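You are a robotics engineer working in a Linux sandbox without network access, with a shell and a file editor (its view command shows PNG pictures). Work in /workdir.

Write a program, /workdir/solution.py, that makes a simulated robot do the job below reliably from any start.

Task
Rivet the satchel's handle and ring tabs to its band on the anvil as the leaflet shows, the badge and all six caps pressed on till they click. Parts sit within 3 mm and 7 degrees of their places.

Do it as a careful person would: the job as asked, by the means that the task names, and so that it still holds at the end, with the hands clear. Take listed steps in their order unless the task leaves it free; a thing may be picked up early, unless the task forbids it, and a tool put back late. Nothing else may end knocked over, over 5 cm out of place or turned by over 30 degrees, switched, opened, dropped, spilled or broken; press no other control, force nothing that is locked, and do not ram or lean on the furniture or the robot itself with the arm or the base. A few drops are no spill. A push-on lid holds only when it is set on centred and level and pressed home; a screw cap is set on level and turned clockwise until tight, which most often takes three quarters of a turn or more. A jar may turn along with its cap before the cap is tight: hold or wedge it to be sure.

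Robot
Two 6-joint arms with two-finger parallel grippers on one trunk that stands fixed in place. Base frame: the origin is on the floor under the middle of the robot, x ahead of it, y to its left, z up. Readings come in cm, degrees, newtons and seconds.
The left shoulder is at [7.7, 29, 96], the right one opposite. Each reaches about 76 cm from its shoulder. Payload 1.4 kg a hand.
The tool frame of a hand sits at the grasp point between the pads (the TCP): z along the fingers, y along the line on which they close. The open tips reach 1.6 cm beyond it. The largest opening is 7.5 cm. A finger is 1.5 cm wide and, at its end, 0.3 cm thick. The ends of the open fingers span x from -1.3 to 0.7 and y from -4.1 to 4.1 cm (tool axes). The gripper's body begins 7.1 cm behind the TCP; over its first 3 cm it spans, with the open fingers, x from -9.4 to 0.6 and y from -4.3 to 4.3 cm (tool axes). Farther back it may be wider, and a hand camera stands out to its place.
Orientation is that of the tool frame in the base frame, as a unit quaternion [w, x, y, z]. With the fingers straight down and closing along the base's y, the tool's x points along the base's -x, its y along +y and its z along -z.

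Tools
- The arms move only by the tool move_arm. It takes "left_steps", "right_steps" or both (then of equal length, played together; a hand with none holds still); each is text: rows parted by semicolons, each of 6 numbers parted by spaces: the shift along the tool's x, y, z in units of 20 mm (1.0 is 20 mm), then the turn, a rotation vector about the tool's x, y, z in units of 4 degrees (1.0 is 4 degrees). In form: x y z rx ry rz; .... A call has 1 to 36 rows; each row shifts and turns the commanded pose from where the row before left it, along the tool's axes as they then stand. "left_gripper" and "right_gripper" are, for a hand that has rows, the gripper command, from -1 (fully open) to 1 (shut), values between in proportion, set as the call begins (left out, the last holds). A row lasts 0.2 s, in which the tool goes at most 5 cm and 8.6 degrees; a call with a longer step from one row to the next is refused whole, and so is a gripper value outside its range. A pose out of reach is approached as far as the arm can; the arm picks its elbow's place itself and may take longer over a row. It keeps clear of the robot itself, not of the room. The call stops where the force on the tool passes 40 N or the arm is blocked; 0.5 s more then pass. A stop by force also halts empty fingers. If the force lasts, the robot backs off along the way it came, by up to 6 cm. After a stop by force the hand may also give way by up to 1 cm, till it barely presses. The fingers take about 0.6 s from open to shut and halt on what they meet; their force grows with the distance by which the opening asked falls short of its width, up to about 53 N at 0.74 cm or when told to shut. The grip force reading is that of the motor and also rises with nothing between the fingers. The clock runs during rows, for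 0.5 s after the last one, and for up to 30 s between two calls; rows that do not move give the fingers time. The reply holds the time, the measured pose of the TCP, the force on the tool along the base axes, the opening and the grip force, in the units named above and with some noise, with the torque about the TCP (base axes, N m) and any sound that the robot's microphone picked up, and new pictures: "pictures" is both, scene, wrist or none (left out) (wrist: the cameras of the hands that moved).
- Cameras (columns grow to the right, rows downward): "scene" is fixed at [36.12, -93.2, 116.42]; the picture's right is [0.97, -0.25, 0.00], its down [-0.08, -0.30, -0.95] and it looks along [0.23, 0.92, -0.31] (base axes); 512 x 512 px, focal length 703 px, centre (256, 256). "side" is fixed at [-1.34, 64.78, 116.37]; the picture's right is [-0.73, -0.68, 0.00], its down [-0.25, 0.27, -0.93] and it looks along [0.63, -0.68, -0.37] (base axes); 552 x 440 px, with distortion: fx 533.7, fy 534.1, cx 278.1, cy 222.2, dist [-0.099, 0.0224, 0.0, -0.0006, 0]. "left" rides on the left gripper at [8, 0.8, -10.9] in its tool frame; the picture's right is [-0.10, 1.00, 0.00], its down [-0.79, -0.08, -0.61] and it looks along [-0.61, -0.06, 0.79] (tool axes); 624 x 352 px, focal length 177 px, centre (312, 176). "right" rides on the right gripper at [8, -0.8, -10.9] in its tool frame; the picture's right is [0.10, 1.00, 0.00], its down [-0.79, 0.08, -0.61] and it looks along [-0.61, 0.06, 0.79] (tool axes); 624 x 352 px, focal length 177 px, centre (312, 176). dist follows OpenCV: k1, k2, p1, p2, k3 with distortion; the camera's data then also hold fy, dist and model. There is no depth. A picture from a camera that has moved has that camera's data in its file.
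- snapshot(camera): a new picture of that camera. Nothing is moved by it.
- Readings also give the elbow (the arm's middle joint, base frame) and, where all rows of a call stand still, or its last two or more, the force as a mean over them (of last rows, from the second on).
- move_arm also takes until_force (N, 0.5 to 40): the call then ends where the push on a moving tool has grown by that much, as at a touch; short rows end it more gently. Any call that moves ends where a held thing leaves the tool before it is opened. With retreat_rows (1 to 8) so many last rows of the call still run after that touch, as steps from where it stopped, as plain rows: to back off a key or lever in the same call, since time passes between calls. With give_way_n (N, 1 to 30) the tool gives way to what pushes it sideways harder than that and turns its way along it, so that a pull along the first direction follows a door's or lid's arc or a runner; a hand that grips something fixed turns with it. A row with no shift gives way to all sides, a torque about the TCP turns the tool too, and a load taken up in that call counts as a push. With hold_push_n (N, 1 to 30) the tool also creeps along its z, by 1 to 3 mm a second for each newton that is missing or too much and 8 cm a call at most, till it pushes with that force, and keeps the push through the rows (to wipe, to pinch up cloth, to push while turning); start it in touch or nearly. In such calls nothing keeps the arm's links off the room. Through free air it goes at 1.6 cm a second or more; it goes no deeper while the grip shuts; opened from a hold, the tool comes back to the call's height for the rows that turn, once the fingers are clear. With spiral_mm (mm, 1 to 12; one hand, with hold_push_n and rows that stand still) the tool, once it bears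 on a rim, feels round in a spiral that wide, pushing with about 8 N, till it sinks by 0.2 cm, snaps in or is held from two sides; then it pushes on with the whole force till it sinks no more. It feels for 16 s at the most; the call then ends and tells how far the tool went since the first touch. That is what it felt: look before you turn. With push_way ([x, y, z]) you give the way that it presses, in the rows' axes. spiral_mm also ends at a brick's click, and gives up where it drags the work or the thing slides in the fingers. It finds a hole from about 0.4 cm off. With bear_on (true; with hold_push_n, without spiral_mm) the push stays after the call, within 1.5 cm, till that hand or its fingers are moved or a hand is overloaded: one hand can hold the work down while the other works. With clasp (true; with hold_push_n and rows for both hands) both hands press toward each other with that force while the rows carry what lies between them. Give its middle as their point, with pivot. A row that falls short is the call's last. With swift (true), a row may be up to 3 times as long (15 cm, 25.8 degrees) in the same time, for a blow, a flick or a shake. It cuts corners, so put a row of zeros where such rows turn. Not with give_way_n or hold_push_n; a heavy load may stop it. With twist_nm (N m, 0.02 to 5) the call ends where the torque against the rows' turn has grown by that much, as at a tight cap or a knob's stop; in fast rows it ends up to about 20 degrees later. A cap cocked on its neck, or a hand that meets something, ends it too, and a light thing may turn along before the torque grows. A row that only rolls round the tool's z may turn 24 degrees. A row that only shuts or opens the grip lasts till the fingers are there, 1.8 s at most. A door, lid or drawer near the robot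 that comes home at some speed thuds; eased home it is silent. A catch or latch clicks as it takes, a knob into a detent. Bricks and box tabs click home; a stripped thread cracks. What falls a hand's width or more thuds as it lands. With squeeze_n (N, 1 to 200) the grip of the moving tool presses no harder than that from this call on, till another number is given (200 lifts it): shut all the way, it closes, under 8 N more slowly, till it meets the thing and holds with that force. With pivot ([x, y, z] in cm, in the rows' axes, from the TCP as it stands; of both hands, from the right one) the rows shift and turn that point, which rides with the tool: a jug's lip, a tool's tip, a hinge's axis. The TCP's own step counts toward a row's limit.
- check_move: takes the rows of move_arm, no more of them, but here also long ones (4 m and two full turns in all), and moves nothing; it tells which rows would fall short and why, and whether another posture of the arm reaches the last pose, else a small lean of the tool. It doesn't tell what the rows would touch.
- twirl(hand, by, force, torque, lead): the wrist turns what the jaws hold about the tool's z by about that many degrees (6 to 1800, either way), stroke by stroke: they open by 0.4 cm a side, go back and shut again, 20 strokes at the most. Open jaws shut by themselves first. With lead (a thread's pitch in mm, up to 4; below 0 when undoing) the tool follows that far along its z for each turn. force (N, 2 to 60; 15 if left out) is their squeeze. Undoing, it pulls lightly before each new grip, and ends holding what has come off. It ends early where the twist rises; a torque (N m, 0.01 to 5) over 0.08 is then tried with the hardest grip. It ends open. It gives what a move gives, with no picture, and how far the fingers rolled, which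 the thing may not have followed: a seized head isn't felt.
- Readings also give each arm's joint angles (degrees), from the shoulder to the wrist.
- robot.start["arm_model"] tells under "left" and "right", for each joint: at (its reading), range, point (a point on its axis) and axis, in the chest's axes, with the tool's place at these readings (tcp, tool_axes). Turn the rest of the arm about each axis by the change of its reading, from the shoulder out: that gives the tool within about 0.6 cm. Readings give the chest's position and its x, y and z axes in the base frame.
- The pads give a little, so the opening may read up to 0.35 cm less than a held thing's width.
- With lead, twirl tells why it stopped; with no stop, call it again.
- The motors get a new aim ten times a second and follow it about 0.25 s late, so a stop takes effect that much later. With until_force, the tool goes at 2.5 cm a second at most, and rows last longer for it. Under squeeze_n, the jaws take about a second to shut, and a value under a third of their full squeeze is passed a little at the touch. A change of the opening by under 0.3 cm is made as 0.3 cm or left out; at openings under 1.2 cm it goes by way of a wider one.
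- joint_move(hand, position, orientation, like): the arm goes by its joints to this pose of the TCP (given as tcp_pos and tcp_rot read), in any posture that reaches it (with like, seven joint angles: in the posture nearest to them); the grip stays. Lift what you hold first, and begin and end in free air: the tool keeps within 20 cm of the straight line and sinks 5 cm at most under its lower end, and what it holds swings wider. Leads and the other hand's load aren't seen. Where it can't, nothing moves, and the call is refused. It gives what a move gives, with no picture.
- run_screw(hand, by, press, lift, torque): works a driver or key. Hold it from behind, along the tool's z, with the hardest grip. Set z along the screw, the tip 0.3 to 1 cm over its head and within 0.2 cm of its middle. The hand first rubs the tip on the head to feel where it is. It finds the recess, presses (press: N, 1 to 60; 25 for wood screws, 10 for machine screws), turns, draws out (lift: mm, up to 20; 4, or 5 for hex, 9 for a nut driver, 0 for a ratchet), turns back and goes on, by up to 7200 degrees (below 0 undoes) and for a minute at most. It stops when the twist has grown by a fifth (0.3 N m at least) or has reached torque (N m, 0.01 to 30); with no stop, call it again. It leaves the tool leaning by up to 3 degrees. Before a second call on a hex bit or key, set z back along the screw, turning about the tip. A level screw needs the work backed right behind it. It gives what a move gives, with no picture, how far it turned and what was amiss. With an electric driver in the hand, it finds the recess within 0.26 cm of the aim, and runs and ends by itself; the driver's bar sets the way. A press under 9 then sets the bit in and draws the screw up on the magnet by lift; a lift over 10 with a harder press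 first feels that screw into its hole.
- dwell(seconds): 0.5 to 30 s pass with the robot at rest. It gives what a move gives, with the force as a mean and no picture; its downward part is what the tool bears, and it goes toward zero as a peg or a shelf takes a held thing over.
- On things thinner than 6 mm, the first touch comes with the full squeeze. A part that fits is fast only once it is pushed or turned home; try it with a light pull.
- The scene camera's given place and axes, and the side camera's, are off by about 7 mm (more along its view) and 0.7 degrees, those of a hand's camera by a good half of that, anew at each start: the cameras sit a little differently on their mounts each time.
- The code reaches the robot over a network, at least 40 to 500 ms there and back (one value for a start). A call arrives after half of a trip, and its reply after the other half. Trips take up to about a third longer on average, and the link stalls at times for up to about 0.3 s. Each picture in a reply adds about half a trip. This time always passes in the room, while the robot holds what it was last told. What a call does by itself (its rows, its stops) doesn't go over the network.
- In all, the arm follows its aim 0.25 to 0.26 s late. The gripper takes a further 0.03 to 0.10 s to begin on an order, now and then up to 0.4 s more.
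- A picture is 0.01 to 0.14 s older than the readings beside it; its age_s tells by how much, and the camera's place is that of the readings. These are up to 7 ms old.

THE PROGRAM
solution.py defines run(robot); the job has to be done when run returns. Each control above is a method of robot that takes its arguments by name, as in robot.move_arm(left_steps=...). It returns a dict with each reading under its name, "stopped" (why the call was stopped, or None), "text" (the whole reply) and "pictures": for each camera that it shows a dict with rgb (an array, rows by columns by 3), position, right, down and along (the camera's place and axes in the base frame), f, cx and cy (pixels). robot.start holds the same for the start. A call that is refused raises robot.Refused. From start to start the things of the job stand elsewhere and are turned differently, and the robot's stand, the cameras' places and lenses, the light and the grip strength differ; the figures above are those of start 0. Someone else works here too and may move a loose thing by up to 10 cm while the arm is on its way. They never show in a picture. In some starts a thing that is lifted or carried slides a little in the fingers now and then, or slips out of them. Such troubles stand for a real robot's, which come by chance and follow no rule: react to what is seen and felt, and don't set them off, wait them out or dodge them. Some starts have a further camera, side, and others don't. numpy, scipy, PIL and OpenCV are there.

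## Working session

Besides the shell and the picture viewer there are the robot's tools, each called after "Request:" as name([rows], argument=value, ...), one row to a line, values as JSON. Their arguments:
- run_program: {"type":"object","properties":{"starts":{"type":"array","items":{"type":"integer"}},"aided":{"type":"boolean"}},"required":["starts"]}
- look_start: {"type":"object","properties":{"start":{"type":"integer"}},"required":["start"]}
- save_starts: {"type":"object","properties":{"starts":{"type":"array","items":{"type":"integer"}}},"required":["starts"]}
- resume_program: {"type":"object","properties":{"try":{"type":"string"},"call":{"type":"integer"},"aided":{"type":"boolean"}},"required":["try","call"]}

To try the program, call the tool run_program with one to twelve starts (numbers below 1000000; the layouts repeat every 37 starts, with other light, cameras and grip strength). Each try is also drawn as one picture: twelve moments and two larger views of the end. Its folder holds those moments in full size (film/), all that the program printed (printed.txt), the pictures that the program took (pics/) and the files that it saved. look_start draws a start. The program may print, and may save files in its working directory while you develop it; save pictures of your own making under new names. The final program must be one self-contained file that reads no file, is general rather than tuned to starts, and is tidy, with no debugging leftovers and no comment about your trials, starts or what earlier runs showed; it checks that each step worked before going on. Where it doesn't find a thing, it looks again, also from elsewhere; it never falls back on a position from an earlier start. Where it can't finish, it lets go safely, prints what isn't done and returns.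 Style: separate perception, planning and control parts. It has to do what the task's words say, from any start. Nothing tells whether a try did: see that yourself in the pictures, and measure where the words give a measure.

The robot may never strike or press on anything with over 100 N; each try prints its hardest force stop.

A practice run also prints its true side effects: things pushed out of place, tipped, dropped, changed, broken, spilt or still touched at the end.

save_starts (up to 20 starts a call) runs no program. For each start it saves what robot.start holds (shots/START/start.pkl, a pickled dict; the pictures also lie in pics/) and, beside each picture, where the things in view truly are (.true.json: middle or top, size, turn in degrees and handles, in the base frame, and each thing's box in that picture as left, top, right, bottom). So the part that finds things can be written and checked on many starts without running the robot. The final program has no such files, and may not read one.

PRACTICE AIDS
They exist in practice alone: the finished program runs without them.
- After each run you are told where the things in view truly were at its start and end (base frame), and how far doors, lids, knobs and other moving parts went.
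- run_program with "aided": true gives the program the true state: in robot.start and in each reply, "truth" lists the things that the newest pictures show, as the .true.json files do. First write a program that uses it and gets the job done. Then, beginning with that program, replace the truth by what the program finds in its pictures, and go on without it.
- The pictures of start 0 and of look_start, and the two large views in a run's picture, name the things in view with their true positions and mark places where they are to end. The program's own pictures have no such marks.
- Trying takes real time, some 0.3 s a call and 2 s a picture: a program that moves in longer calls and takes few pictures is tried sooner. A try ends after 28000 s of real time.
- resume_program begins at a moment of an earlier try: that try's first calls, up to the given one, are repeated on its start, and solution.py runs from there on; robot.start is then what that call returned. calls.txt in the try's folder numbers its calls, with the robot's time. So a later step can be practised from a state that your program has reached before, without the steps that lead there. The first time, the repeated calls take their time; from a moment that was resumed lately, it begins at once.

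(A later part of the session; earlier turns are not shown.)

```bash
cd /workdir && cat src/23_find.py
```

```text
def ramp(values, low, high):
    return np.clip((values - low) / (high - low), 0, 1)


# How much colours, given by their channels, look like a material, from 0 to 1.
MATERIALS = {
    "light": lambda c: ramp(c("grey"), 0, 1.1),
    "gold": lambda c: ramp(c("gold"), 0.08, 0.3),
    "brown": lambda c: ramp(c("gold"), -0.04, -0.15) * ramp(c("grey"), 0.75, 0.55) * ramp(c("red"), 0.03, 0.1),
    "orange": lambda c: ramp(c("red"), 0.16, 0.22) * ramp(c("grey"), 0.45, 0.65),
    "wood": lambda c: ramp(abs(c("red") - 0.13), 0.1, 0.04) * ramp(c("gold"), -0.15, -0.05),
    "green": lambda c: ramp(c("red"), 0.0, -0.12) * ramp(c("gold"), 0.05, 0.2),
    "grey": lambda c: ramp(abs(c("red")), 0.07, 0.03) * ramp(c("grey"), 0.5, 0.75),
}


class Plan:
    """Looks down on the table: the views are laid out on a level of the bench, in cells of a fixed size."""

    def __init__(self, views, bench, screens=(), cell=0.2, low=(-27, -38), high=(30, 54)):
        self.views, self.bench, self.screens, self.cell, self.mosaics = views, bench, screens, cell, {}
        self.grid = np.stack(np.meshgrid(*(np.arange(a, b, cell) for a, b in zip(low, high))), -1)

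    def mosaic(self, material, height):
        """How much each cell looks like the material. Near views count most, and those hardly in
        which a screen may hide the cell."""
        if (material, height) not in self.mosaics:
            points = apply(self.bench, np.dstack([self.grid, np.full(self.grid.shape[:2], height)]))
            total = weights = 0
            for view in self.views:
                pixels, trust = view.project(points), np.full_like(view.clear, 30)
                for body in self.screens:
                    for piece in body.shape.solids:
                        fill(trust, view.project(apply(body.pose, piece.corners)))
                weight = sample(view.clear * trust, pixels, cv2.INTER_NEAREST) * norm(points - view.camera[:3, 3]) ** -3.0
                total = total + weight * MATERIALS[material](functools.partial(channel, view.values("rgb", pixels)))
                weights = weights + weight
            self.mosaics[material, height] = (total / np.maximum(weights, 1e-9)).astype(np.float32)
        return self.mosaics[material, height]

    def is_ours(self, place):
        """Whether a small part at this place belongs to the job, and not to the one beside it."""
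        x, y, _ = apply(inverse(self.bench), place)
        return x > -23 and y < 33

    def peaks(self, material, height, least):
        """The places at this height that look more like the material than those round them, the best first."""
        likeness = cv2.GaussianBlur(self.mosaic(material, height), (0, 0), 0.8)
        tops = (likeness == cv2.dilate(likeness, np.ones((7, 7)))) & (likeness > least)
        cells = self.grid[tops][np.argsort(-likeness[tops])]
        return apply(self.bench, prism(cells, height))

    def kernel(self, yaw, inside, reach):
        """A patch turned by yaw that averages over the cells where inside(along, across) holds."""
        ticks = np.arange(-int(reach / self.cell), int(reach / self.cell) + 1) * self.cell
        turned = (ticks + 1j * ticks[:, None]) * np.exp(-1j * np.radians(yaw))
        patch = inside(turned.real, turned.imag).astype(np.float32)
        return patch / patch.sum()

    def search(self, shape, level, count, known, stands=()):
        """The best (score, pose) pairs for a shape on this level, beside the known bodies and over the stands."""
        terms, yaws, reach = PATTERNS[shape]
        best, best_yaws = -np.inf, 0
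        for yaw in yaws:
            scores = sum(weight * cv2.filter2D(self.mosaic(material, level + height), -1, self.kernel(yaw, inside, reach),
                                               borderType=cv2.BORDER_REPLICATE) for weight, material, height, inside in terms)
            best, best_yaws = np.maximum(best, scores), np.where(scores > best, yaw, best_yaws)
        taken = np.zeros(self.grid.shape[:2], np.uint8)
        for body in known:
            for piece in body.shape.solids:
                corners = apply(inverse(self.bench) @ body.pose, piece.corners)
                fill(taken, (corners[:, :2] - self.grid[0, 0]) / self.cell)
        best, found = best - cv2.dilate(taken, np.ones((9, 9))), []
        for stand in stands:
            best -= norm(self.grid - apply(inverse(self.bench), stand.place)[:2]) > stand.shape.radius
        for _ in range(count):
            cell = np.unravel_index(best.argmax(), best.shape)
            found.append((best[cell], self.bench @ pose((*self.grid[cell], level), best_yaws[cell] * Z)))
            best[norm(self.grid - self.grid[cell]) < 2.5] = -np.inf
        return found


def box(half_length, half_width, x=0.0, y=0.0):
    return lambda along, across: (abs(along - x) < half_length) & (abs(across - y) < half_width)


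def rim(inner, outer):
    return lambda along, across: box(*outer)(along, across) & ~box(*inner)(along, across)


def mirrored(inside):
    return lambda along, across: inside(abs(along), abs(across))


def round_posts(inner, outer):
    def inside(along, across):
        distance = np.hypot(abs(along[..., None] - POST_PLACES).min(-1), across)
        return (inner <= distance) & (distance < outer)
    return inside


# What each kind of thing looks like from above: its terms, each a weight, a material, a height
# and a region; the yaws at which it may stand; and how far the terms reach.
PATTERNS = {
    ANVIL: ([(1, "light", 2.6, box(13.5, 0.9)), (-2, "light", 0.8, rim((14.2, 1.3), (15, 2.9))),
             (1, "light", 0.8, rim((15.3, 3.3), (16.3, 4.3)))], np.arange(20, 161, 2), 17),
    BLOCK: ([(1, "wood", 1.2, box(5.8, 7.8)), (-1, "wood", 1.2, rim((6.3, 8.3), (8, 10)))], np.arange(0, 180, 3), 13),
    BAND: ([(1, "orange", 0.3, box(14, 1.8)), (-1, "orange", 0.3, rim((14.4, 2.2), (15.6, 3.2)))],
           np.arange(-90, 90, 2), 16),
    STRIP: ([(-1, "light", 0.15, round_posts(0, 0.25)), (1, "light", 0.15, round_posts(0.45, 1.0)),
             (0.4, "grey", 0.15, box(13, 1.2)), (-0.3, "grey", 0.15, mirrored(box(8, 0.3, 0, 1.9)))],
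            np.arange(-90, 90, 1.5), 14),
    HANDLE: ([(0.7, "brown", 0.3, mirrored(box(2.2, 1.0, 8.2))), (0.3, "brown", 4.6, box(2, 0.6)),
              (-0.7, "brown", 0.3, mirrored(lambda a, b: (a > 7) & rim((10.9, 1.5), (11.8, 2.4))(a, b)))],
             np.arange(0, 180, 3), 12.5),
    TAB: ([(0.6, "brown", 0.3, box(0.9, 0.9, 0.1)), (0.3, "gold", 2.7, box(0.2, 0.7, 1.6)),
           (0.3, "gold", 1.4, lambda a, b: box(0.2, 0.2, 1.6, 1.35)(a, abs(b))),
           (-0.6, "brown", 0.3, lambda a, b: (a < 0.8) & rim((1.2, 1.3), (1.8, 1.9))(a, b))], np.arange(0, 360, 10), 2.7),
    BADGE: ([(0.5, "green", 0.75, box(0.55, 0.25)), (0.5, "gold", 0.6, mirrored(box(0.3, 0.35, 1.4))),
             (-0.5, "gold", 0.6, rim((2.1, 1.1), (2.5, 1.7)))], np.arange(0, 180, 7.5), 3.1),
}


def refine(body, views, blockers=(), reaches=(3, 2, 1.5), fewest=8):
    """Fits the body's pose to its outlines; returns the share of them that was found in place."""
    for reach in reaches:
        sightings = [trace(view, body, reach, blockers) for view in views]
        adjust(sightings, [body], tolerance=reach / 2.5)
    return match_of(sightings, fewest)


def refine_from(starts, body, views, blockers, spread, enough=0.75):
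    """Fits the body's pose from each of the starts until one matches well; keeps the best."""
    best = (-1, None)
    for start in starts:
        body.pose = start
        body.expect(spread)
        best = max(best, (refine(body, views, blockers, (4, 3, 2, 1.5, 1.5)), body.pose), key=lambda pair: pair[0])
        if best[0] > enough:
            break
    body.pose = best[1]
    return best[0]


def likely_poses(body, views, blockers, poses, axes, count=3):
    """Yields those of the poses, each shifted by up to 1.2 cm along two axes, that suit the views best."""
    shifts = np.array(list(itertools.product(np.arange(-12, 13) / 10, repeat=2))) @ axes
    scores, shown = np.zeros((2, len(poses), len(shifts)))
    for view in views:
        placed = outer_frame(view, body)
        inward = inverse(view.camera) @ placed @ inverse(body.pose)
        offsets = shifts @ inward[:3, :3].T
        for look, points, _, normals in outline_samples(view, body, blockers, spacing=2 + body.shape.radius / 4):
            steps = normals * np.maximum(0.06 * view.scale(apply(placed, points)), 1)[:, None]
            for k, each in enumerate(poses):
                pixels = view.pixels(apply(inward @ each, points) + offsets[:, None])
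                inside, outside = (view.values(look.channel, pixels + k * steps, look.stitched) for k in (-1, 1))
                clear = sample(view.clear, pixels, cv2.INTER_NEAREST)
                scores[k] += np.sum(np.sqrt(ramp(contrast(look, inside, outside), 0.02, 0.3)) * clear, 1)
                shown[k] += clear.sum(1)
    scores = scores / np.maximum(shown, 0.7 * shown.max() + 1) - 0.03 * norm(shifts)
    for _ in range(count):
        k, j = np.unravel_index(scores.argmax(), scores.shape)
        scores[max(k - 2, 0):k + 3, norm(shifts - shifts[j]) < 0.35] = -np.inf
        yield shifted(poses[k], shifts[j])


def refit(body, match_at, poses, axes, views, blockers, doubt):
    """Fits the body's pose from where it was, or from a likely pose if that matches better by
    more than the doubt; returns the match."""
    start = body.pose
    fits = [(match_at(start), body.pose)]
    if fits[0][0] < 1 - doubt:
        body.pose = start
        fits += [(match_at(each), body.pose) for each in list(likely_poses(body, views[:2], blockers, poses, axes))]
    match, body.pose = max(fits, key=lambda fit: fit[0] + doubt * (fit is fits[0]))
    body.fits = [round(float(f[0]), 2) for f in fits]  #D
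    return match


def doubles(body, others):
    """Whether a post or cap has been fitted onto another one."""
    return body.shape in ROUND and any(
        other is not body and other.shape in ROUND and norm(other.middle - body.middle) < 0.6 for other in others)


def refind(body, views, blockers):
    """Fits the pose of a standing part anew, also if it has been nudged; returns how well that matches."""
    spins = body.shape in ROUND and tilt_of(body.pose) % 140 < 40
    sweep = 0 if spins else min(50 / body.shape.radius, 20)

    def match_at(start):
        body.pose = start
        body.expect((0.15, 0.15, 0.1 if body.shape in ROUND else 0.02, 0, 0, sweep / 6))
        match = refine(body, views, blockers, (4, 3, 2, 1.5)) * (not doubles(body, blockers))
        return min(match, 0.2 + least_match([trace(view, body, 1.5, blockers) for view in views], body))

    poses = [nudged(body.pose, np.r_[0 * Z, turn * Z]) for turn in np.unique(np.linspace(-sweep, sweep, 15))]
    return refit(body, match_at, poses, np.array([X, Y]), views, blockers, 0.1)


PINCH = pose((0.1, 0, FINGER_END - 0.6))  # about where the pads hold a part


def track_shutting(body, view, blockers):
    """Fits the pose of a part that the fingers have just pushed into line, and that still stands."""
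    if body.shape in ROUND:
        body.expect((0.1, 0.03, 0.06, 1, 2, 0))
    else:
        up = view.fingers[2, :3]
        ahead = unit(np.cross(Y, up))
        body.expect((0.1, 0.05, 0.01, 3 if body.shape in TALL else 0.3, 0.05, 1),
                    frame(PINCH[:3, 3], ahead, np.cross(up, ahead), up))
    refine(body, [view], blockers, (6, 4, 3, 2, 1.5) if body.shape in TALL else (3, 2, 1.5))


def track(body, view, blockers, first):
    """Fits the pose of a held part, also if it has turned between the fingers; it cannot have slid
    far from its first pose without dropping."""
    def slide():
        return apply(body.pose @ inverse(first), PINCH[:3, 3]) - PINCH[:3, 3]

    def match_at(start):
        body.pose = start
        body.expect((0.1, 0.03, 0.06, 1, 2, 0) if body.shape in ROUND else
                    (0.04, 0.02, 0.02, 1.5 if body.shape in TALL else 0.3, 1.5, 0.3), None if body.shape in ROUND else PINCH)
        return refine(body, [view], blockers, (3, 2, 1.5)) - 0.3 * max(norm(slide()) - 0.3, 0)

    if body.shape in ROUND:
        start, match = body.pose, match_of([trace(view, body, 1.5, blockers)])
        body.fits = [round(float(match), 2), round(float(match_at(start)), 2)]  #D
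        if match_at(start) < max(match + 0.3, 0.75):
            body.pose = start
        return
    turns = np.linspace(-1, 1, 21) * min(130 / body.shape.radius, 30)
    poses = [PINCH @ pose(turn=turn * Y) @ inverse(PINCH) @ shifted(body.pose, -slide()) for turn in turns]
    refit(body, match_at, poses, 0.6 * np.array([X, Z]), [view], blockers, 0.25)


def best_views(views, place, blockers, count, radius=0.55):
    """The views that show most of a small thing at this place, and largest."""
    probes = place + radius * np.array([X, -X, Y, -Y, Z, 0 * Z])
    merits = [np.mean(view.shows(probes) & ~hidden(view, probes, blockers)) ** 3 * view.scale(place)
              if view.shows(place) else 0 for view in views]
    return [views[i] for i in np.argsort(merits)[::-1][:count] if merits[i] > 0.3 * max(merits)]


BORE_PROBES = np.array([prism(circle(0.42), 0), prism(circle(0.1), 0)])


def silhouette(view, body):
    """The pixels round a small body, and how much of each it covers."""
    middle = apply(body.pose, body.shape.middle)
    half = int(min(1.25 * view.scale(middle) * norm(view.rays(view.project(middle))) + 3, 60))
    corner = np.round(view.project(middle)) - half
    drawn = np.zeros((8 * half, 8 * half), np.uint8)
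    for piece in body.shape.solids:
        fill(drawn, (view.project(apply(body.pose, piece.corners)) - corner + 0.5) * 4 - 0.5, 255)
    drawn = cv2.resize(drawn.astype(np.float32) / 255, None, None, 0.25, 0.25, cv2.INTER_AREA)
    return np.dstack(np.meshgrid(*[np.arange(2 * half)] * 2)) + corner, cv2.GaussianBlur(drawn, (0, 0), 0.8)


def bore_shows(view, cap):
    """How well a view should show a cap's bore, from 0 to 1."""
    facing = -unit(view.camera[:3, 3] - cap.place) @ cap.pose[:3, 2]
    return ramp(facing, 0.3, 0.55) * ramp(view.scale(cap.place), 6, 12) * view.shows(apply(cap.pose, BORE_PROBES)).all()


def bore_darkness(view, cap, shift):
    """How much darker than most of the rim round it a cap's bore is."""
    rim, bore = view.values("grey", view.project(apply(cap.pose, BORE_PROBES)) + shift)
    return 1 - bore.min() / max(np.percentile(rim, 20), 0.05)


def gold_match(body, views, play=0.25):
    """How well a gold body explains the gold round it, from about 1 down; each view may be off by the play."""
    misfit = total = 1e-6
    evidence = 0
    for view in views:
        pixels, drawn = silhouette(view, body)
        near, shift = cv2.dilate(drawn, np.ones((5, 5))) > 0.02, np.zeros(2)
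        limit = play * view.scale(body.place)
        for step in (1, 1, 0):
            usable = sample(view.clear, pixels + shift) * near
            gold = ramp(view.values("gold", pixels + shift), 0.05, 0.43)
            seen, modelled = (np.tensordot(usable * each + 1e-9, pixels) / np.sum(usable * each + 1e-9)
                              for each in (gold, drawn))
            shift = np.clip(shift + step * (seen - modelled), -limit, limit)
        misfit, total = misfit + np.sum(usable * (gold - drawn) ** 2), total + np.sum(usable * drawn ** 2)
        sharpness = body.shape is CAP and bore_shows(view, body)
        if sharpness:
            evidence += sharpness * np.clip(0.6 * (bore_darkness(view, body, shift) - 0.1 - 0.16 * sharpness), -0.08, 0.12)
    return 1 - misfit / total + np.clip(evidence, -0.15, 0.15)


# Each way that a post or cap can rest: the turn of its axis from upright, the height of its
# origin, and the point of its axis that looks like its middle.
RESTS = [(POST, 0, 0.0, 0.45), (POST, 106, 0.53, 0.5), (CAP, 0, 0.0, 0.45), (CAP, 90, 0.6, 0.45),
         (CAP, 180, 0.95, 0.45)]


def identify(place, level, views, blockers, rests=RESTS):
    """The post or cap, resting on this level, that best explains the gold at this place."""
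    best = (-np.inf, None)
    for shape, tilt, height, middle in rests:
        options = []
        for yaw in np.arange(0, 360, 22.5) if tilt % 180 else [0]:
            guess = pose(turn=yaw * Z) @ pose(turn=tilt * Y)
            guess[:3, 3] = *(place - middle * guess[:3, 2])[:2], level + height
            options.append(Body(shape, guess, (1, 1, 0.03, 0, 0, 20 * (tilt % 180 > 0))))
        body = max(options, key=lambda option: gold_match(option, views))
        refine(body, views, blockers, (2, 1.5, 1.5))
        best = max(best, (gold_match(body, views) - 0.015 * (tilt > 0), body), key=lambda pair: pair[0])
    return best


def badge_likeness(badge, views):
    """How green a badge's face is and how brassy its back, in the views that show them; from 0 to 1."""
    total, weights = 0, 0.01
    for view in views:
        facing = unit(view.camera[:3, 3] - badge.middle) @ badge.pose[:3, 2]
        probes = apply(badge.pose, prism(circle(1, count=8) * (0.6, 0.2), 0.56 * (facing > 0)))
        colours = functools.partial(channel, view.values("rgb", view.project(probes)))
        green, gold = MATERIALS["green"](colours), MATERIALS["gold"](colours)
        total += facing ** 2 * np.mean(green if facing > 0 else gold * (1 - green))
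        weights += facing ** 2
    return total / weights


def identify_badge(flat, views, blockers):
    """The badge, on its pins, its edge or its face, that best explains the views over this level pose."""
    views, options = best_views(views, flat[:3, 3] + 0.5 * Z, blockers, 5), [(0, flat)]
    for roll in (19, -19, 90, -90, 180) if len(views) > 1 else ():
        badge = Body(OUTLINED_BADGE, flat)
        starts = [flat @ shifted(resting(BADGE, pose(turn=roll * X)), rise * Z) for rise in (0, 0.45)]
        match = refine_from(starts, badge, views, blockers, (1, 1, 0.3, 8, 8, 8), 0.88)
        options.append((match + 0.7 * badge_likeness(badge, views) - 0.55, badge.pose))
        print('     roll', roll, badge.place, 'tilt %.0f match %.2f like %.2f' % (tilt_of(badge.pose), match, badge_likeness(badge, views)))  #D
    score, best = max(options, key=lambda pair: pair[0])
    return score, Body(BADGE, best @ pose(turn=180 * (best[2, 1] < 0) * Z))  # always rolled the same way round


def reidentify(body, views, blockers, supports):
    """What a small part turns out to be in these views, and how well that explains them."""
    lowest, under = apply(body.pose, body.shape.corners)[:, 2].min(), level_at(body.middle, supports)
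    level = under if -0.1 < lowest - under < 0.7 else lowest
    if body.shape is BADGE:
        return identify_badge(pose((*body.middle[:2], level), heading(body.pose[:3, 0]) * Z), views, blockers)
    return identify(triangulate(views, np.r_[apply(body.pose, 0.45 * Z)[:2], level + 0.45]), level, views, blockers)


def level_at(place, supports):
    """The height of the top of whatever lies under this place."""
    level = TABLE
    for body in supports:
        inward = inverse(body.pose)
        for piece in body.shape.solids:
            start, end = apply(inward, [(*place[:2], TABLE + 10), (*place[:2], TABLE)])
            level = max(level, TABLE + 10 * (1 - piece.crossed(start, end[None], 0)[0]))
    return TABLE + ANVIL_PLATE if abs(level - TABLE - 0.58) < 0.05 else level


def find_rivets(plan, supports, blockers, known):
    """The posts and caps that the plan shows besides the known ones; the surest first."""
    options = []
    for height in (0, 1.0, 2.1, 2.85):
        for place in plan.peaks("gold", height + 0.45, 0.22):
            levels = (level_at(place + step, supports) for step in 0.45 * np.array([0 * X, X, -X, Y, -Y]))
            level = next((level for level in levels if abs(level - TABLE - height) < 0.45), None)
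            place[2] = (level or 0) + 0.45
            if level is None or not plan.is_ours(place) or any(
                    body.shape.distance(apply(inverse(body.pose), [place])) < 0.35 for body in (*known, *blockers)):
                continue
            seeing = best_views(plan.views, place, blockers, 6)
            if len(seeing) > 1:
                place = triangulate(seeing, place)
                if np.percentile([view.values("gold", view.project(place)) for view in seeing], 30) > 0.14:
                    options.append(identify(place, level, seeing, blockers))
    found = []
    for score, body in sorted(options, key=lambda pair: -pair[0]):
        if score > 0.45 and all(norm((body.middle - other.middle)[:2]) > 0.95 for other in (*known, *found)):
            body.certainty = score
            found.append(body)
    print('rivets', [describe((b.certainty, b)) for b in found])  #D
    return found


def triangulate(views, place):
    """Moves a place on its level to the middle of the gold that the views show round it."""
    ticks = np.linspace(-0.8, 0.8, 17)
    around = np.dstack([*np.meshgrid(ticks, ticks), np.zeros((17, 17))]).reshape(-1, 3)
    for _ in range(2):
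        gold = np.mean([np.clip(view.values("gold", view.project(place + around)), 0, 0.4)
                        for view in views], 0)
        weight = np.maximum(gold - 0.5 * gold.max(), 0) + 1e-9
        place = place + weight @ around / weight.sum()
    return place
```

```bash
cd /workdir && cat src/24_scene.py src/25_scene.py src/26_survey.py
```

```text
def fit_fingers(eye, views):
    """Finds where the fingers are in the camera's axes, from their dark outlines."""
    fingers = Body(None, np.eye(4), [0.4] * 3 + [0.25] * 3)
    fingers.holder = eye
    for reach in (10, 6, 3, 2, 1.5):
        sightings = []
        for view in views:
            view.clear = np.ones_like(view.clear)
            fingers.shape = Shape("fingers", [Piece(solid, DARK) for solid in finger_solids(view.opening)[:4]])
            sightings.append(trace(view, fingers, reach))
            sightings[-1].noise = np.where(sightings[-1].points[:, 2] > -3, sightings[-1].noise, np.inf)
        adjust(sightings, [fingers], tolerance=reach / 2.5)
    eye.grip = eye.grip @ fingers.pose
    for view in views:
        view.update()
        view.balance()


class Scene:
    """What is known to be where: fixtures, loose parts, and the parts already in their places."""

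    def __init__(self):
        self.anvil = None
        self.fixtures, self.loose, self.placed = [], [], []
        self.hints = []  # places where a missing part may be
        self.ghosts = {}  # small parts that a close look has not borne out, with their scores

    @property
    def bench(self):
        """The frame of the table: under the anvil's middle, x away from the front edge, y along the anvil."""
        return self.anvil.pose @ pose(turn=-90 * Z)

    def bodies(self, *excepted):
        return [body for body in self.fixtures + self.loose + self.placed if body not in excepted]

    def standing(self, *excepted):
        return [body for body in self.bodies(*excepted) if body.holder is None]

    def supports(self):
        """The things on which a small part may lie."""
        return [self.anvil] + [body for body in self.standing() if body.shape in (BLOCK, RACK, STRIP, BAND)]

    def top(self):
        """The height that nothing on the table reaches, also if a large part has gone astray."""
        return max(TABLE + (8 if self.lacks_tall() else 4), *(body.top for body in self.standing()))

    def lacks_tall(self):
        return any(self.missing(shape) for shape in (HANDLE, STRIP, BAND))

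    def count(self, *shapes):
        return sum(body.shape in shapes for body in self.loose + self.placed)

    def missing(self, shape):
        return max(LARGE_PARTS.get(shape, [len(POST_PLACES)])[0] - self.count(shape), 0)

    def complete(self):
        return not any(self.missing(shape) for shape in (*LARGE_PARTS, *ROUND))

    def doubtful(self):
        """The small parts that need a close look: a fallen badge, the caps, and all but the clear, upright posts."""
        return [body for body in self.loose if body.certainty < (
            0.8 if body.shape is POST and tilt_of(body.pose) < 35 and self.count(POST) <= len(POST_PLACES) else np.inf)]

    def forget(self, body):
        for bodies in (self.loose, self.placed):
            if body in bodies:
                bodies.remove(body)

    def on_anvil(self, along=0.0, height=0.0, yaw=0.0):
        return self.anvil.pose @ pose((along, 0, ANVIL_TOP + height), yaw * Z)


class Watch:
    """The views of one approach, fitted together with everything that they show."""

    def __init__(self, scene, unsure=()):
        self.scene, self.views, self.sightings = scene, [], []
        self.free = scene.standing(scene.anvil, *unsure)
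        for body in self.free:
            body.expect((0.12, 0.12, 0, 0, 0, 0 if body.shape in ROUND else 0.4))

    def add(self, view):
        blockers = self.scene.bodies()
        shown = [self.scene.anvil] + [
            body for body in self.free if body.holder is None and (
                body.shape.radius > 5 or view.shows(body.place) and view.scale(body.place) > 5.5)]
        self.views.append(view)
        for reach in (3, 2, 1.5):
            fresh = [trace(view, body, reach, blockers) for body in shown]
            fresh = [s for s in fresh if np.isfinite(s.noise).sum() > max(0.4 * len(s.points), 2)]
            shown = [sighting.body for sighting in fresh]
            seen = [body for body in self.free if any(s.body is body for s in self.sightings + fresh)]
            adjust(self.sightings + fresh, seen, self.views, tolerance=reach / 2.5)
        self.sightings += fresh
        for body in seen:
            if body not in self.scene.placed:
                body.pose = body.guess
        return view


FLAT = (1, 1, 0, 0, 0, 4)  # the spread of a thing that stands on a known level

# How many there are of each of the larger parts, and the levels on which to look for them,
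# each with the thing that can hold a part there.
ON_TABLE, ON_BLOCK, ON_RACK = (0, None), (BLOCK_TOP, BLOCK), (RACK_TOP, RACK)
LARGE_PARTS = {BAND: (1, [ON_RACK, ON_TABLE, ON_BLOCK]), STRIP: (1, [ON_RACK, ON_TABLE, ON_BLOCK]),
               HANDLE: (1, [ON_TABLE]), BADGE: (1, [(STAND_TOP, STAND), ON_TABLE, (ANVIL_TOP + 0.45, BAND)]),
               TAB: (2, [ON_TABLE, ON_BLOCK])}

# The least sum of pattern score and outline match at which a thing counts as found.
MERITS = {ANVIL: 1.0, BLOCK: 1.2, BAND: 1.3, STRIP: 1.0, HANDLE: 1.0, BADGE: 1.3, TAB: 1.1}


def find_large(plan, shape, levels, scene):
    """The thing of this shape that the plan shows best, besides the known ones; None if there is none."""
    for level, holder in levels:
        stands = [body for body in scene.fixtures + scene.placed if body.shape is holder]
        if holder in (BLOCK, BAND) and not stands:
            continue
        known = [body for body in scene.standing(*scene.fixtures) if body.top > TABLE + level + 0.1]
        merits = {}
        for score, guess in plan.search(shape, level, 3, known, stands):
            if score > 0.2 and (shape is not BADGE or plan.is_ours(guess[:3, 3])):
                if shape is BADGE and holder is not STAND:
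                    score, body = identify_badge(guess, plan.views, scene.bodies())
                    merits[body], body.certainty = MERITS[BADGE] + score - 0.45, score
                else:
                    body = Body(shape, guess, FLAT)
                    merits[body] = score + refine(body, plan.views, scene.bodies(), (4, 3, 2), 8 + shape.radius ** 2)
        print('  cand', shape.name, level, [(b.place[:2].round(), round(float(m), 2)) for b, m in merits.items()])  #D
        if merits and max(merits.values()) > MERITS[shape]:
            return max(merits, key=merits.get)
        scene.hints += [body.place for body in merits if merits[body] > MERITS[shape] - 0.15]
    return None


def find_stand(body, views, scene):
    """Adds the rack or stand on which a part was found, if it is not known yet."""
    shape, height, sides = {BADGE: (STAND, STAND_TOP, [0]), BAND: (RACK, RACK_TOP, [-3.25, 3.25])}[body.shape]
    if body.place[2] > TABLE + 1 and all(other.shape is not shape for other in scene.fixtures):
        stands = [Body(shape, body.pose @ pose((0, side, -height)), FLAT) for side in sides]
        scene.fixtures.append(max(stands, key=lambda stand: refine(stand, views, scene.bodies(), (4, 3, 2))))


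def find_missing_parts(scene, plan):
    for shape, (_, levels) in LARGE_PARTS.items():
        for _ in range(scene.missing(shape)):
            for body in filter(None, [find_large(plan, shape, levels, scene)]):
                scene.loose.append(body)
                if shape in (BADGE, BAND):
                    find_stand(body, plan.views, scene)


def find_missing_rivets(scene, plan):
    missing = scene.missing(POST) + scene.missing(CAP)
    if missing:
        known = [body for body in (*scene.standing(), *scene.ghosts) if body.shape in ROUND]
        blockers = [body for body in scene.standing() if body.shape not in ROUND]
        scene.loose += find_rivets(plan, scene.supports(), blockers, known)[:missing]


def calibrate_on(bodies, views, blockers, reaches, marks=(), spots=()):
    """Fits the eyes' errors, the views and the bodies together."""
    eyes = list({view.eye: 0 for view in views})
    for reach in reaches:
        outlines = [trace(view, body, reach, blockers, noise=1) for view in views for body in bodies
                    if body.shape.radius > 5 or view.shows(body.place) and view.scale(body.place) > 6]
        adjust([*spots, *outlines], [*bodies, *marks], views, eyes, tolerance=reach / 3)


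def read_scene(views):
    """Calibrates the eyes on the views of a first survey, and finds the larger things on the table."""
    scene = Scene()
    for eye in {view.eye: 0 for view in views}:
        fit_fingers(eye, [view for view in views if view.eye is eye])
    marks, spots = calibrate_on_spots(views)
    scene.anvil = find_large(Plan(views, pose(TABLE * Z), (), 0.25, (22, -36), (76, 42)), ANVIL, [ON_TABLE], scene)
    if scene.anvil is None:
        raise Trouble("the anvil is not to be seen")
    scene.fixtures.append(scene.anvil)
    for view in views:
        view.eye.bench = scene.bench
        view.balance()
    calibrate_on([scene.anvil], views, [], (3, 2, 1.5), marks, spots)
    plan = Plan(views, scene.bench, [scene.anvil])
    scene.fixtures += filter(None, [find_large(plan, BLOCK, [ON_TABLE], scene)])
    find_missing_parts(scene, plan)
    calibrate_on([body for body in scene.bodies() if body.shape.radius > 5 and body.shape is not RACK],
                 views, scene.bodies(), (2, 1.5), marks, spots)
    for body in scene.loose:
        refine(body, views, scene.bodies(), (2, 1.5))
    return scene


def recalibrate(scene, views):
    """Improves the eyes' errors with everything that has been found since the first survey."""
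    bodies = [body for body in scene.bodies() if body.shape not in (RACK, STAND) and tilt_of(body.pose) < 5]
    for body in bodies:
        body.expect((1, 1, 0, 0, 0, 0 if body.shape in ROUND else 4))
    calibrate_on(bodies, views, scene.bodies(), (2, 1.5))


# How far a part that was put in its place may be from there: across, up and tilted.
LEEWAY = {POST: (0.25, 0.3, 8.5), CAP: (0.25, 0.2, 14), BADGE: (0.27, 0.15, 8), TAB: (0.25, 0.3, 7),
          STRIP: (0.5, 0.55, 8), BAND: (0.4, 0.45, 6), HANDLE: (0.4, 0.45, 6)}
YAW_LEEWAY = 4.5


def measure(body, home, views, blockers):
    """Fits the pose of a part that should be at home; tells whether it is there at all."""
    tilt = {POST: 15, CAP: 10, BADGE: 10, TAB: 5}.get(body.shape, 3)
    spread = (0.3, 0.3, 0.1 if body.shape is POST else 0.3, tilt, tilt, 0 if body.shape in ROUND else tilt)
    match = refine_from([shifted(home, height * Z) for height in (0, 0.5, 1.0)], body, views, blockers, spread, 0.6)
    body.match = match  #D
    doubtful = body.shape is BADGE or body.shape is POST and not sits_well(body, home, [0 * Z])
    return match > (0.62 if body.shape is BADGE else 0.5 if doubtful else 0.33)


def sits_well(body, home, ends):
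    """Whether a part is near enough to its home, also at these ends of it."""
    across, up, tilt = LEEWAY[body.shape]
    misses = apply(body.pose, ends) - apply(home, ends)
    return (norm(misses[:, :2]).max() < across and misses[:, 2].max() < up and tilt_of(body.pose) < tilt
            and (body.shape in ROUND or abs(twist_between(home, body.pose)[5]) < YAW_LEEWAY))


def measure_level(body, home, views, blockers):
    """Fits the pose of a part that is known to have the height and tilt of its home, if it shows well."""
    body.pose = levelled(body.pose, home)
    body.expect((0.2, 0.2, 0, 0, 0, 0 if body.shape in ROUND else 2))
    if refine(body, views, blockers, (2, 1.5)) < 0.35:
        body.pose = body.guess


def measure_swivel(body, home, views, blockers):
    """Fits the pose of a part that is fast at the origin of its home; returns how far it is turned
    from that, or infinity if it is not to be seen."""
    starts = [home @ pose(turn=yaw * Z) for yaw in (0, -10, 10, -20, 20, -32, 32, -45, 45)]
    match = refine_from(starts, body, views, blockers, (0.1, 0.1, 0.1, 2, 2, 5), 0.8)
    body.match = match  #D
    return abs(twist_between(home, body.pose)[5]) if match > 0.33 else np.inf


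def gleams(post, views):
    """Whether the upper half of a standing post is gold in all the views that show it well."""
    shaft = post.place + np.outer(np.linspace(0.65, 1.25, 5), Z)
    for view in views:
        if view.shows(shaft).all() and view.scale(post.place) > 8:
            asides = np.outer(np.linspace(-0.25, 0.25, 11), unit(np.cross(post.place - view.camera[:3, 3], Z)))
            print('  gleam %.2f' % view.values("gold", view.project(shaft + asides[:, None])).mean(1).max(), end='')  #D
            if view.values("gold", view.project(shaft + asides[:, None])).mean(1).max() < 0.2:
                return False
    return True
```

```bash
cd /workdir && cat src/30_plan.py
```

```text
# =============================================================================================
# Planning
# =============================================================================================

TIP_CORNERS = np.array([-0.52, 0.7])  # the x of the two corners of a finger's tip
ALL_ROUND = range(0, 360, 15)
PRESSING_TILT = 12  # puts the wrist above the fingertips, so that it does not kick aside when a part gives

# The places from which the right hand surveys the table, each with its yaw, tilt and lean; the
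# left hand takes their mirror images.
TOUR = [((30, -20, 96), 20, 0, 0), ((40, -10, 92), 10, 0, 0), ((48, -13, 89), 20, 14, 0), ((42, -10, 87), 70, 5, 0),
        ((43, -28, 88), 75, 5, 0), ((36, -18, 90), 30, 0, 24), ((36, -16, 89), 20, 0, -24), ((38, -17, 88), -45, 0, 0),
        ((26, -12, 88), 0, -8, 0), ((28, -30, 88), -10, 0, 0)]
PARKED = ((24, -42, 98), -20, 0, 0)


def station(eye, place, yaw, tilt, lean):
    """A pose that is given for the right hand, for this eye's hand."""
    side = eye.kinematics.sign
    return pointing(np.multiply(place, (1, side, 1)), yaw * side, tilt, lean * side)


class Slot:
    """The place of one part: along the anvil, above its top, and the slots on whose parts it is
    centred. The badge and the caps stand proud of their places until they are pressed."""

    def __init__(self, shape, along, height, yaws, anchors=()):
        self.shape, self.along, self.yaws, self.anchors = shape, along, yaws, anchors
        self.proud = {BADGE: 0.14, CAP: 0.15}.get(shape, 0)
        self.height = height + self.proud
        self.ends = np.outer((-1, 1), X) * {STRIP: 12.1, BAND: 12.1, HANDLE: 9.6, BADGE: 1.1}.get(shape, 0)
        self.part, self.done = None, False

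    def __str__(self):
        return "the %s at %.1f cm from the anvil's middle" % (self.shape.name, self.along)

    def goals(self, scene):
        return [scene.on_anvil(self.along, self.height, yaw) for yaw in self.yaws]

    def home(self, scene, near):
        """The goal that is turned most like a given pose, centred on the anchors as they stand."""
        goal = max(self.goals(scene), key=lambda goal: goal[:3, 0] @ near[:3, 0])
        if not self.anchors:
            return goal
        offsets = np.array([slot.part.place - scene.on_anvil(slot.along)[:3, 3] for slot in self.anchors])
        levers = np.array([slot.along - self.along for slot in self.anchors])
        turn = np.degrees(levers @ offsets @ scene.anvil.pose[:3, 1] / max(levers @ levers, 1))
        return nudged(goal, np.r_[offsets.mean(0)[:2], 0, 0, 0, turn])


def leaflet_steps():
    """The slots in the order of the leaflet; those of one list are checked together."""
    posts = [Slot(POST, along, -DIMPLE_DEPTH, ALL_ROUND) for along in POST_PLACES]
    on_band = STRIP_THICKNESS + BAND_THICKNESS
    band = Slot(BAND, 0, STRIP_THICKNESS, (0, 180), posts)
    singles = [Slot(STRIP, 0, 0, (0, 180), posts), band, Slot(BADGE, 0, on_band, (0, 180), [band]),
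               Slot(TAB, POST_PLACES[5], on_band, [0], posts[5:]), Slot(TAB, POST_PLACES[0], on_band, [180], posts[:1]),
               Slot(HANDLE, 0, on_band, (0, 180), posts[1:5]),
               *(Slot(CAP, post.along, on_band + FOOT_THICKNESS, ALL_ROUND, [post]) for post in [posts[5], *posts[:5]])]
    return [posts[:2:-1], posts[:3], *([slot] for slot in singles)]


class Grasp:
    """A pose of the fingers on a part, the width that they hold, and how far they open for it."""

    def __init__(self, fingers, width, opening, cost=0.0):
        self.fingers, self.width, self.opening, self.cost = fingers, width, opening, cost
        self.point_in_part = apply(fingers, FINGER_END * Z)


def pinch(point, yaw, tilt, pad_x, pad_height=0.0, lean=0.0):
    """The pose of fingers that have this point of their pads at the given point."""
    return pointing(point, yaw, tilt, lean) @ pose((-pad_x, 0, pad_height - FINGER_END))


def corner_drop(pad_x, tilt):
    """How far the lowest corner of tilted fingertips is below this point of their ends."""
    return np.max((TIP_CORNERS - pad_x) * np.sin(np.radians(tilt)))


def pinch_down_to(level, along, yaw, tilt, lean=0.0, pad_x=None):
    """The pose of fingers whose lowest corner is on this level, beside the given x."""
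    pad_x = np.interp(tilt, (-15, 5, 35, 50), (0.0, 0.35, 0.35, 0.6)) if pad_x is None else pad_x
    return pinch((along, 0, level + corner_drop(pad_x, tilt)), yaw, tilt, pad_x, 0, lean)


def tilt_cost(tilt, best=5):
    return ((tilt - best) / 30) ** 2 + max(tilt - 45, -20 - tilt, 0) / 3


@functools.cache
def grasps_of(shape):
    """The ways to hold a part for putting it in its place."""
    tilts = np.r_[-34, -30:51:5, 53]
    if shape is POST:
        return [Grasp(pinch_down_to(level, 0, yaw, tilt), 0.36, 1.8, cost + tilt_cost(tilt))
                for yaw in ALL_ROUND for tilt in tilts for level, cost in ((0.75, 0), (1.05, 5))]
    if shape is CAP:
        return ([Grasp(pinch_down_to(0.14, 0, yaw, tilt), 1.14, 2.3, tilt_cost(tilt, PRESSING_TILT))
                 for yaw in ALL_ROUND for tilt in tilts]
                + [Grasp(pinch_down_to(0.1, 0, yaw, tilt, 0, pad_x), 1.14, 1.9, 3 + tilt_cost(tilt))
                   for yaw in ALL_ROUND for tilt, pad_x in ((20, -0.4), (30, -0.15), (40, 0.05), (50, 0.35))])
    if shape in (STRIP, BAND):
        width = np.ptp(shape.corners[:, 1])
        overhanging = [(-0.45 - 0.03 * abs(lean), lean, abs(lean) / 2) for lean in (0, -7, 7, -14, 14)]
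        return [Grasp(pinch_down_to(level, along, yaw, tilt, lean), width, width + 1.4,
                      cost + tilt_cost(tilt) + max(tilt - 30, 0) / 5 + (along / 5) ** 2)
                for yaw in (0, 180) for tilt in tilts[4:-1] for along in np.arange(-11, 11.1)
                for level, lean, cost in [*overhanging, (0.0, 0, 25)]]
    if shape is HANDLE:
        return [Grasp(pinch((0, 0, 4.46), yaw, tilt, 0, 0.9, lean), 1.72, 3.6, tilt_cost(tilt) + (lean / 20) ** 2)
                for yaw in (0, 180) for tilt in tilts for lean in np.arange(-60, 61, 7.5)]
    if shape is TAB:
        return ([Grasp(pinch((RING, 0, 1.7), yaw, tilt, 0.1), 0.34, 1.8, tilt_cost(tilt))
                 for yaw in (-90, 90) for tilt in tilts]
                + [Grasp(pinch_down_to(0.45, RING, yaw, tilt), 3.0, 4.4, 4 + tilt_cost(tilt))
                   for yaw in (0, 180) for tilt in tilts])
    return [Grasp(pinch_down_to(0.27, 0, yaw, tilt, 0, np.interp(tilt, (-15, 15), (-0.37, 0.55))),
                  width, width + 1.4, cost + tilt_cost(tilt))
            for yaws, width, cost in (((0, 180), 1.76, 0), ((-90, 90), 3.92, 15)) for yaw in yaws for tilt in tilts]


# The line about which a small part is turned upright: its direction, its height in the part, and its length there.
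AXLES = {POST: (Y, POST_HEAD / 2, 1.12), CAP: (Y, 0.42, 1.12), BADGE: (X, 0.19, 3.92)}


def fallen_grasps(body, turns=(-90, 90)):
    """The ways to hold a fallen small part; unless other turns are given, at the ends of its axle."""
    axle, height, width = AXLES[body.shape]
    middle = apply(body.pose, height * Z)
    rise = min(middle[2] - max(apply(body.pose, body.shape.corners)[:, 2].min(), TABLE) - 0.12, 0.48)
    grasps = []
    for turn, tilt in itertools.product(turns, range(-33, 52, 6)):
        pad_x = np.interp(tilt, (-27, 45), (0.05, 0.3))
        pad_height = (rise - corner_drop(pad_x, tilt)) / np.cos(np.radians(tilt))
        fingers = pinch(middle, heading(body.pose[:3, :3] @ axle) + turn, tilt, pad_x, pad_height)
        grasps.append(Grasp(inverse(body.pose) @ fingers, width, width + 1.1, (wrap(turn, 90) / 15) ** 2))
    return grasps


@functools.cache
def pushes_on(shape):
    """The ways to set the fingertips on the top of a part."""
    top = shape.corners[:, 2].max() * Z
    return [Grasp(pinch(top, yaw, tilt, 0.6), 0.3, 0.3, ((tilt - PRESSING_TILT) / 5) ** 2)
            for yaw in ALL_ROUND for tilt in range(6, 49, 3)]


def clearance(shape, placed, obstacles):
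    """The least gap between a shape at a pose and the obstacles, up to 1.5 cm."""
    edges = apply(placed, shape.edges)
    gap = 1.5
    for body in obstacles:
        near = edges[norm(edges - apply(body.pose, body.shape.middle)) < body.shape.radius + 1.5]
        if len(near):
            gap = min(gap, body.shape.distance(apply(inverse(body.pose), near)),
                      shape.distance(apply(inverse(placed) @ body.pose, body.shape.edges)))
    return gap


def clearance_above(shape, placed, obstacles):
    """As clearance, also on the way down to that pose."""
    return min(clearance(shape, shifted(placed, rise * Z), obstacles) for rise in (0, 1.3, 3))


def crowding_at(fingers, opening, obstacles):
    """The cost of bringing the fingers down to a pose among obstacles. They may end close above
    what the part lies on, but need room at their sides."""
    hand = gripper(round(opening, 1))
    last = clearance(hand, fingers, obstacles)
    if last < -0.15:
        return np.inf
    beside = min(clearance(hand, shifted(fingers, rise * Z), obstacles) for rise in (0.5, 1.5, 3))
    cost = 12 * max(1 - beside / 0.65, 0) ** 2 + 3 * max(1 - last / 0.3, 0) ** 2 + 20 * (min(last, beside) < 0.02)
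    return cost if beside > -0.15 else np.inf


def likeliest(tried):
    """Where a hole most likely is, from where it seemed to be, after dabs at these offsets have missed it."""
    offsets = prism(list(itertools.product(np.linspace(-0.4, 0.4, 41), repeat=2)), 0)
    odds = (1 + (norm(offsets) / 0.12) ** 2) ** -2
    for offset in tried:
        odds *= 1 - 0.7 * np.exp(-(norm((offsets - offset)[:, :2]) / 0.085) ** 2)
    return offsets[odds.argmax()]


class Transfer:
    """One carry of a part: the hand, its grasp, and the poses at which it takes and leaves the part."""

    def __init__(self, eye, grasp, start, goal, cost, crowding):
        self.eye, self.grasp, self.start, self.goal = eye, grasp, start, goal
        self.cost, self.crowding = cost + crowding, crowding  # in all, and of the obstacles at the goal


class Planner:
    """Chooses hands, grasps, stopovers and viewpoints that suit the arms and keep clear of things."""

    FRONT, BACK, LEFT = -20, 19, 34  # how far the table is free, in the frame of the bench

    def __init__(self, scene, eyes):
        self.scene, self.eyes = scene, eyes
        self.mishaps = []  # the poses of the fingers at which something has gone wrong

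    def bad_luck(self, fingers):
        """The cost of coming back to where something has gone wrong, turned in the same way."""
        twists = [twist_between(mishap, fingers) for mishap in self.mishaps]
        return 4 * sum(norm(twist[:2]) < 2 and abs(twist[2]) < 4 and norm(twist[3:]) < 20 for twist in twists)

    def strain(self, eye, fingers):
        """How awkward each of these poses is for the arm; infinite where it is out of reach."""
        kinematics, corners = eye.kinematics, gripper(2.0).outermost
        heights = fingers[..., 2, :3] @ corners.T + fingers[..., 2, 3:] - TABLE
        free = np.all(heights > np.interp(FINGER_END - corners[:, 2], (0, 6), (-0.15, 0.45)), -1)
        fingers, costs = fingers[free], np.where(free, 0.0, np.inf)
        for rise in (0, 2.5):
            joints = kinematics.joints(shifted(fingers, rise * Z - eye.errors[16:])) - eye.errors[:6]
            room = kinematics.margins(joints) - [5, 5, 7, 4, 4, 4]
            tight = np.maximum(1 - room / [15, 15, 49, 15, 15, 15], 0) ** 2 @ [1, 1, 3.8, 1, 1, 1]
            folded = np.sum(np.maximum((joints[:, [0, 2]] - [60, 135]) / 12, 0) ** 2, -1)
            gap = kinematics.trunk_gap(shifted(fingers, rise * Z))
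            near_trunk = 4 * np.maximum(1 - gap / 4, 0) ** 2
            costs[free] += np.where((room.min(-1) > 0) & (gap > 0.5), tight + folded + near_trunk, np.inf)
        fingers = inverse(self.scene.bench) @ fingers
        x, y, z = np.moveaxis(fingers[:, :3, :3] @ corners.T + fingers[:, :3, 3:], 1, 0)
        costs[free] += 2 * np.maximum(x - self.BACK - 0.3 * z, 0).max(-1) + 0.2 * np.maximum(y - self.LEFT - z, 0).max(-1)
        return costs

    def strains(self, eye, places, holds, place_costs=0):
        """The strain of each hold on a part at each of these poses."""
        batches = np.array_split(np.reshape(places, (-1, 1, 4, 4)), len(places) * len(holds) // 5000 + 1)
        return np.vstack([self.strain(eye, batch @ holds) for batch in batches]) + np.reshape(place_costs, (-1, 1))

    def transfers(self, start, goals, grasps, obstacles, goal_costs=0):
        """Yields the ways to carry a part from start to one of the goals, about the best first."""
        crowdings = {}

        def crowding(fingers, opening):
            key = opening, fingers.round(2).tobytes()
            if key not in crowdings:
                crowdings[key] = crowding_at(fingers, opening, obstacles) + self.bad_luck(fingers)
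            return crowdings[key]

        @functools.cache
        def blindness(eye, grasp):
            cameras = [shifted(start @ grasp.fingers @ inverse(eye.grip), rise * Z)[:3, 3] for rise in (1.2, 3)]
            spot = apply(start, [grasp.point_in_part])
            return sum(3 * any(body.shape.hides(body.pose, camera, spot, 0.3)[0] for body in obstacles
                               if body.shape in (HANDLE, TAB, ANVIL, BADGE, BAND, STRIP)) for camera in cameras)

        options = []
        holds = np.array([grasp.fingers for grasp in grasps])
        for eye in self.eyes:
            costs = self.strain(eye, start @ holds) + [grasp.cost for grasp in grasps]
            usable = np.flatnonzero(np.isfinite(costs))
            costs = costs[usable] + self.strains(eye, goals, holds[usable], goal_costs)
            options += [(costs[k, j], eye, grasps[usable[j]], goals[k]) for k, j in np.argwhere(np.isfinite(costs))]
        options.sort(key=lambda option: option[0])
        waiting = []
        for cost, eye, grasp, goal in options:
            while waiting and waiting[-1].cost <= cost:
                yield waiting.pop()
            cost += crowding(start @ grasp.fingers, grasp.opening)
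            at_goal = crowding(goal @ grasp.fingers, grasp.width + 0.3) if np.isfinite(cost) else np.inf
            if np.isfinite(at_goal):
                waiting.append(Transfer(eye, grasp, start, goal, cost + blindness(eye, grasp), at_goal))
                waiting.sort(key=lambda transfer: -transfer.cost)
        yield from reversed(waiting)

    def prospects(self, starts, goals, grasps, goal_costs=0):
        """The cost of the best transfer from each of the starts, leaving obstacles aside."""
        holds = np.array([grasp.fingers for grasp in grasps])
        return np.min([(self.strains(eye, starts, holds) + [grasp.cost for grasp in grasps]
                        + self.strains(eye, goals, holds, goal_costs).min(0, initial=np.inf)).min(1)
                       for eye in self.eyes], 0)

    def free_spots(self, body, count=6):
        """Places on the bare table in front of the anvil, apart from each other, with the most room round them."""
        spots = apply(self.scene.bench, [(-x, y, 0) for x in range(6, 17, 2) for y in range(-18, 19, 2)])
        others = np.vstack([apply(other.pose, other.shape.edges) for other in self.scene.standing(body)])
        room = np.array([min(norm((others - spot)[:, :2]).min(), 6) for spot in spots]) - 0.01 * norm(spots - body.place)
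        chosen = []
        for _ in range(count):
            chosen.append(spots[room.argmax()])
            room[norm(spots - chosen[-1]) < 7] = -np.inf
        return chosen

    def rests(self, body, tilts=(0,), drops=(0,)):
        """Poses in which a part can be let go, and their costs, which grow from tilt to tilt: on the
        bare table or, for the long flat parts, across the block, where their ends can be taken again."""
        poses, costs = [], []
        blocks = [other for other in self.scene.fixtures if other.shape is BLOCK and body.shape in (STRIP, BAND)]
        others = self.scene.standing(body, *blocks)
        flats = ([block.pose @ pose((0, y, BLOCK_TOP), yaw * Z)
                  for block in blocks for y in (0, -4, 4) for yaw in (0, -15, 15, 180, 165, 195)]
                 or [pose(spot, yaw * Z) for spot in self.free_spots(body) for yaw in ALL_ROUND])
        for flat in flats:
            front = apply(inverse(self.scene.bench) @ flat, body.shape.corners)[:, 0].min()
            gap = clearance(body.shape, flat, others)
            if gap > 0.15 if blocks else gap > 1.0 and front > self.FRONT:
                for tilt, drop in itertools.product(tilts, drops):
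                    turn = pose(turn=tilt * AXLES.get(body.shape, [Y])[0])
                    poses.append(flat @ shifted(turn, (drop - apply(turn, body.shape.corners)[:, 2].min()) * Z))
                    costs.append(0.5 * tilts.index(tilt) ** 2 + 3 * drop)
        return poses, costs

    def deliveries(self, body, goals):
        """Yields the ways to carry an upright part straight to one of the goals."""
        return self.transfers(body.pose, goals, grasps_of(body.shape), self.scene.standing(body))

    def stopovers(self, body, goals):
        """Yields the ways to carry a part to a place from which it gets to one of the goals more easily."""
        rests, _ = self.rests(body)
        grasps = grasps_of(body.shape)
        return self.transfers(body.pose, rests, grasps, self.scene.standing(body), self.prospects(rests, goals, grasps))

    def returns(self, body, start, grasps):
        """Yields the ways to put a part back where it came from, or else on the bare table."""
        rests, costs = self.rests(body)
        return self.transfers(start, [body.berth, *rests], grasps, self.scene.standing(body), [-3, *costs])

    def rightings(self, body, detour_cost):
        """Yields the ways to turn a fallen small part onto its base or, if it lies on its top,
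        onto its side, and the ways to lay it where that is done more easily."""
        tilt, obstacles = tilt_of(body.pose), self.scene.standing(body)
        rests, costs = self.rests(body, (90, 96, 99, 102) if tilt > 125 else (0, 12, 24, 34), (0.05, 0.25, 0.6))
        spins = range(0, 180, 15) if tilt > 170 and body.shape is CAP else [0]
        twins = [Body(body.shape, body.pose @ pose(turn=spin * Z)) for spin in spins]
        options = [self.transfers(twin.pose, rests, fallen_grasps(twin), obstacles, costs) for twin in twins]
        layings, _ = self.rests(body, [tilt], [0.05])
        grasps = fallen_grasps(body, range(0, 360, 18) if body.shape is CAP else (-90, 90, -70, 70, -110, 110))
        detours = self.prospects(layings, rests, fallen_grasps(body), costs) + detour_cost
        return heapq.merge(*options, self.transfers(body.pose, layings, grasps, obstacles, detours), key=lambda t: t.cost)

    def access(self, body, obstacles):
        """The cost of taking an upright part up and setting it down again among these obstacles."""
        return next((transfer.cost for transfer in self.transfers(body.pose, [body.pose], grasps_of(body.shape), obstacles)),
                    np.inf)

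    def needs_moving(self, body, finished):
        """Whether a tab or cap lies where the bodies of the finished work would cover it or wall it
        in, or has fallen and so needs room all round."""
        spots = abs(apply(inverse(self.scene.anvil.pose) @ body.pose, body.shape.edges))[:, :2]
        if np.all(spots < (15.5, 3.0), 1).any() or tilt_of(body.pose) > 35:
            return True
        fixtures = self.scene.fixtures
        return body.shape is CAP and self.access(body, fixtures + finished) > max(self.access(body, fixtures) + 6, 12)

    def sweep_places(self):
        """Places from whose near views the whole table round the anvil is seen."""
        return [apply(self.scene.bench, (x, y, 0)) for x, y in (
            (-12, 22), (10, 22), (10, 8), (-12, 8), (-12, -8), (10, -8), (10, -24), (-12, -24))]

    def lookout(self, place):
        """The point over a place at which to look so that the hand keeps above whatever may be there."""
        height = 5.5 if self.scene.lacks_tall() else 1.5
        return np.r_[place[:2], max(TABLE + height, level_at(place, self.scene.supports()) + 0.5)]

    def view_poses(self, eye, place, apart_from, along, extra_cost):
        """Yields poses from which a camera sees a place closely, from other sides than the given
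        views, and rather along this direction."""
        stances = list(itertools.product(ALL_ROUND, range(-20, 51, 10), (-6, -2, 1.5, 3.5, 6), (0, 4)))
        poses = np.array([pose(place, yaw * Z) @ pointing((beyond, 0, 4.6 - 0.02 * tilt + rise), 0, tilt)
                          for yaw, tilt, beyond, rise in stances])
        cameras = poses @ inverse(eye.grip)
        sights = place - cameras[:, :3, 3]
        costs = extra_cost + self.strain(eye, poses) + (norm(sights) / 9) ** 2 + 4 * unit(sights)[:, 2] ** 2
        costs += [0.3 * max(-tilt, tilt - 40, 0) + max(-beyond, 0) for _, tilt, beyond, _ in stances]
        costs -= 20 * unit(sights) @ along
        costs[dot(unit(sights), cameras[:, :3, 2]) < 0.82] = np.inf
        for view in apart_from:
            costs += 8 * np.maximum(unit(sights * [1, 1, 0]) @ unit((place - view.camera[:3, 3]) * [1, 1, 0]), 0) ** 2
        obstacles = self.scene.standing()
        for k in np.argsort(costs):
            if np.isfinite(costs[k]) and clearance_above(LOOKING_HAND, poses[k], obstacles) > 1.2:
                yield costs[k], eye, poses[k]
```

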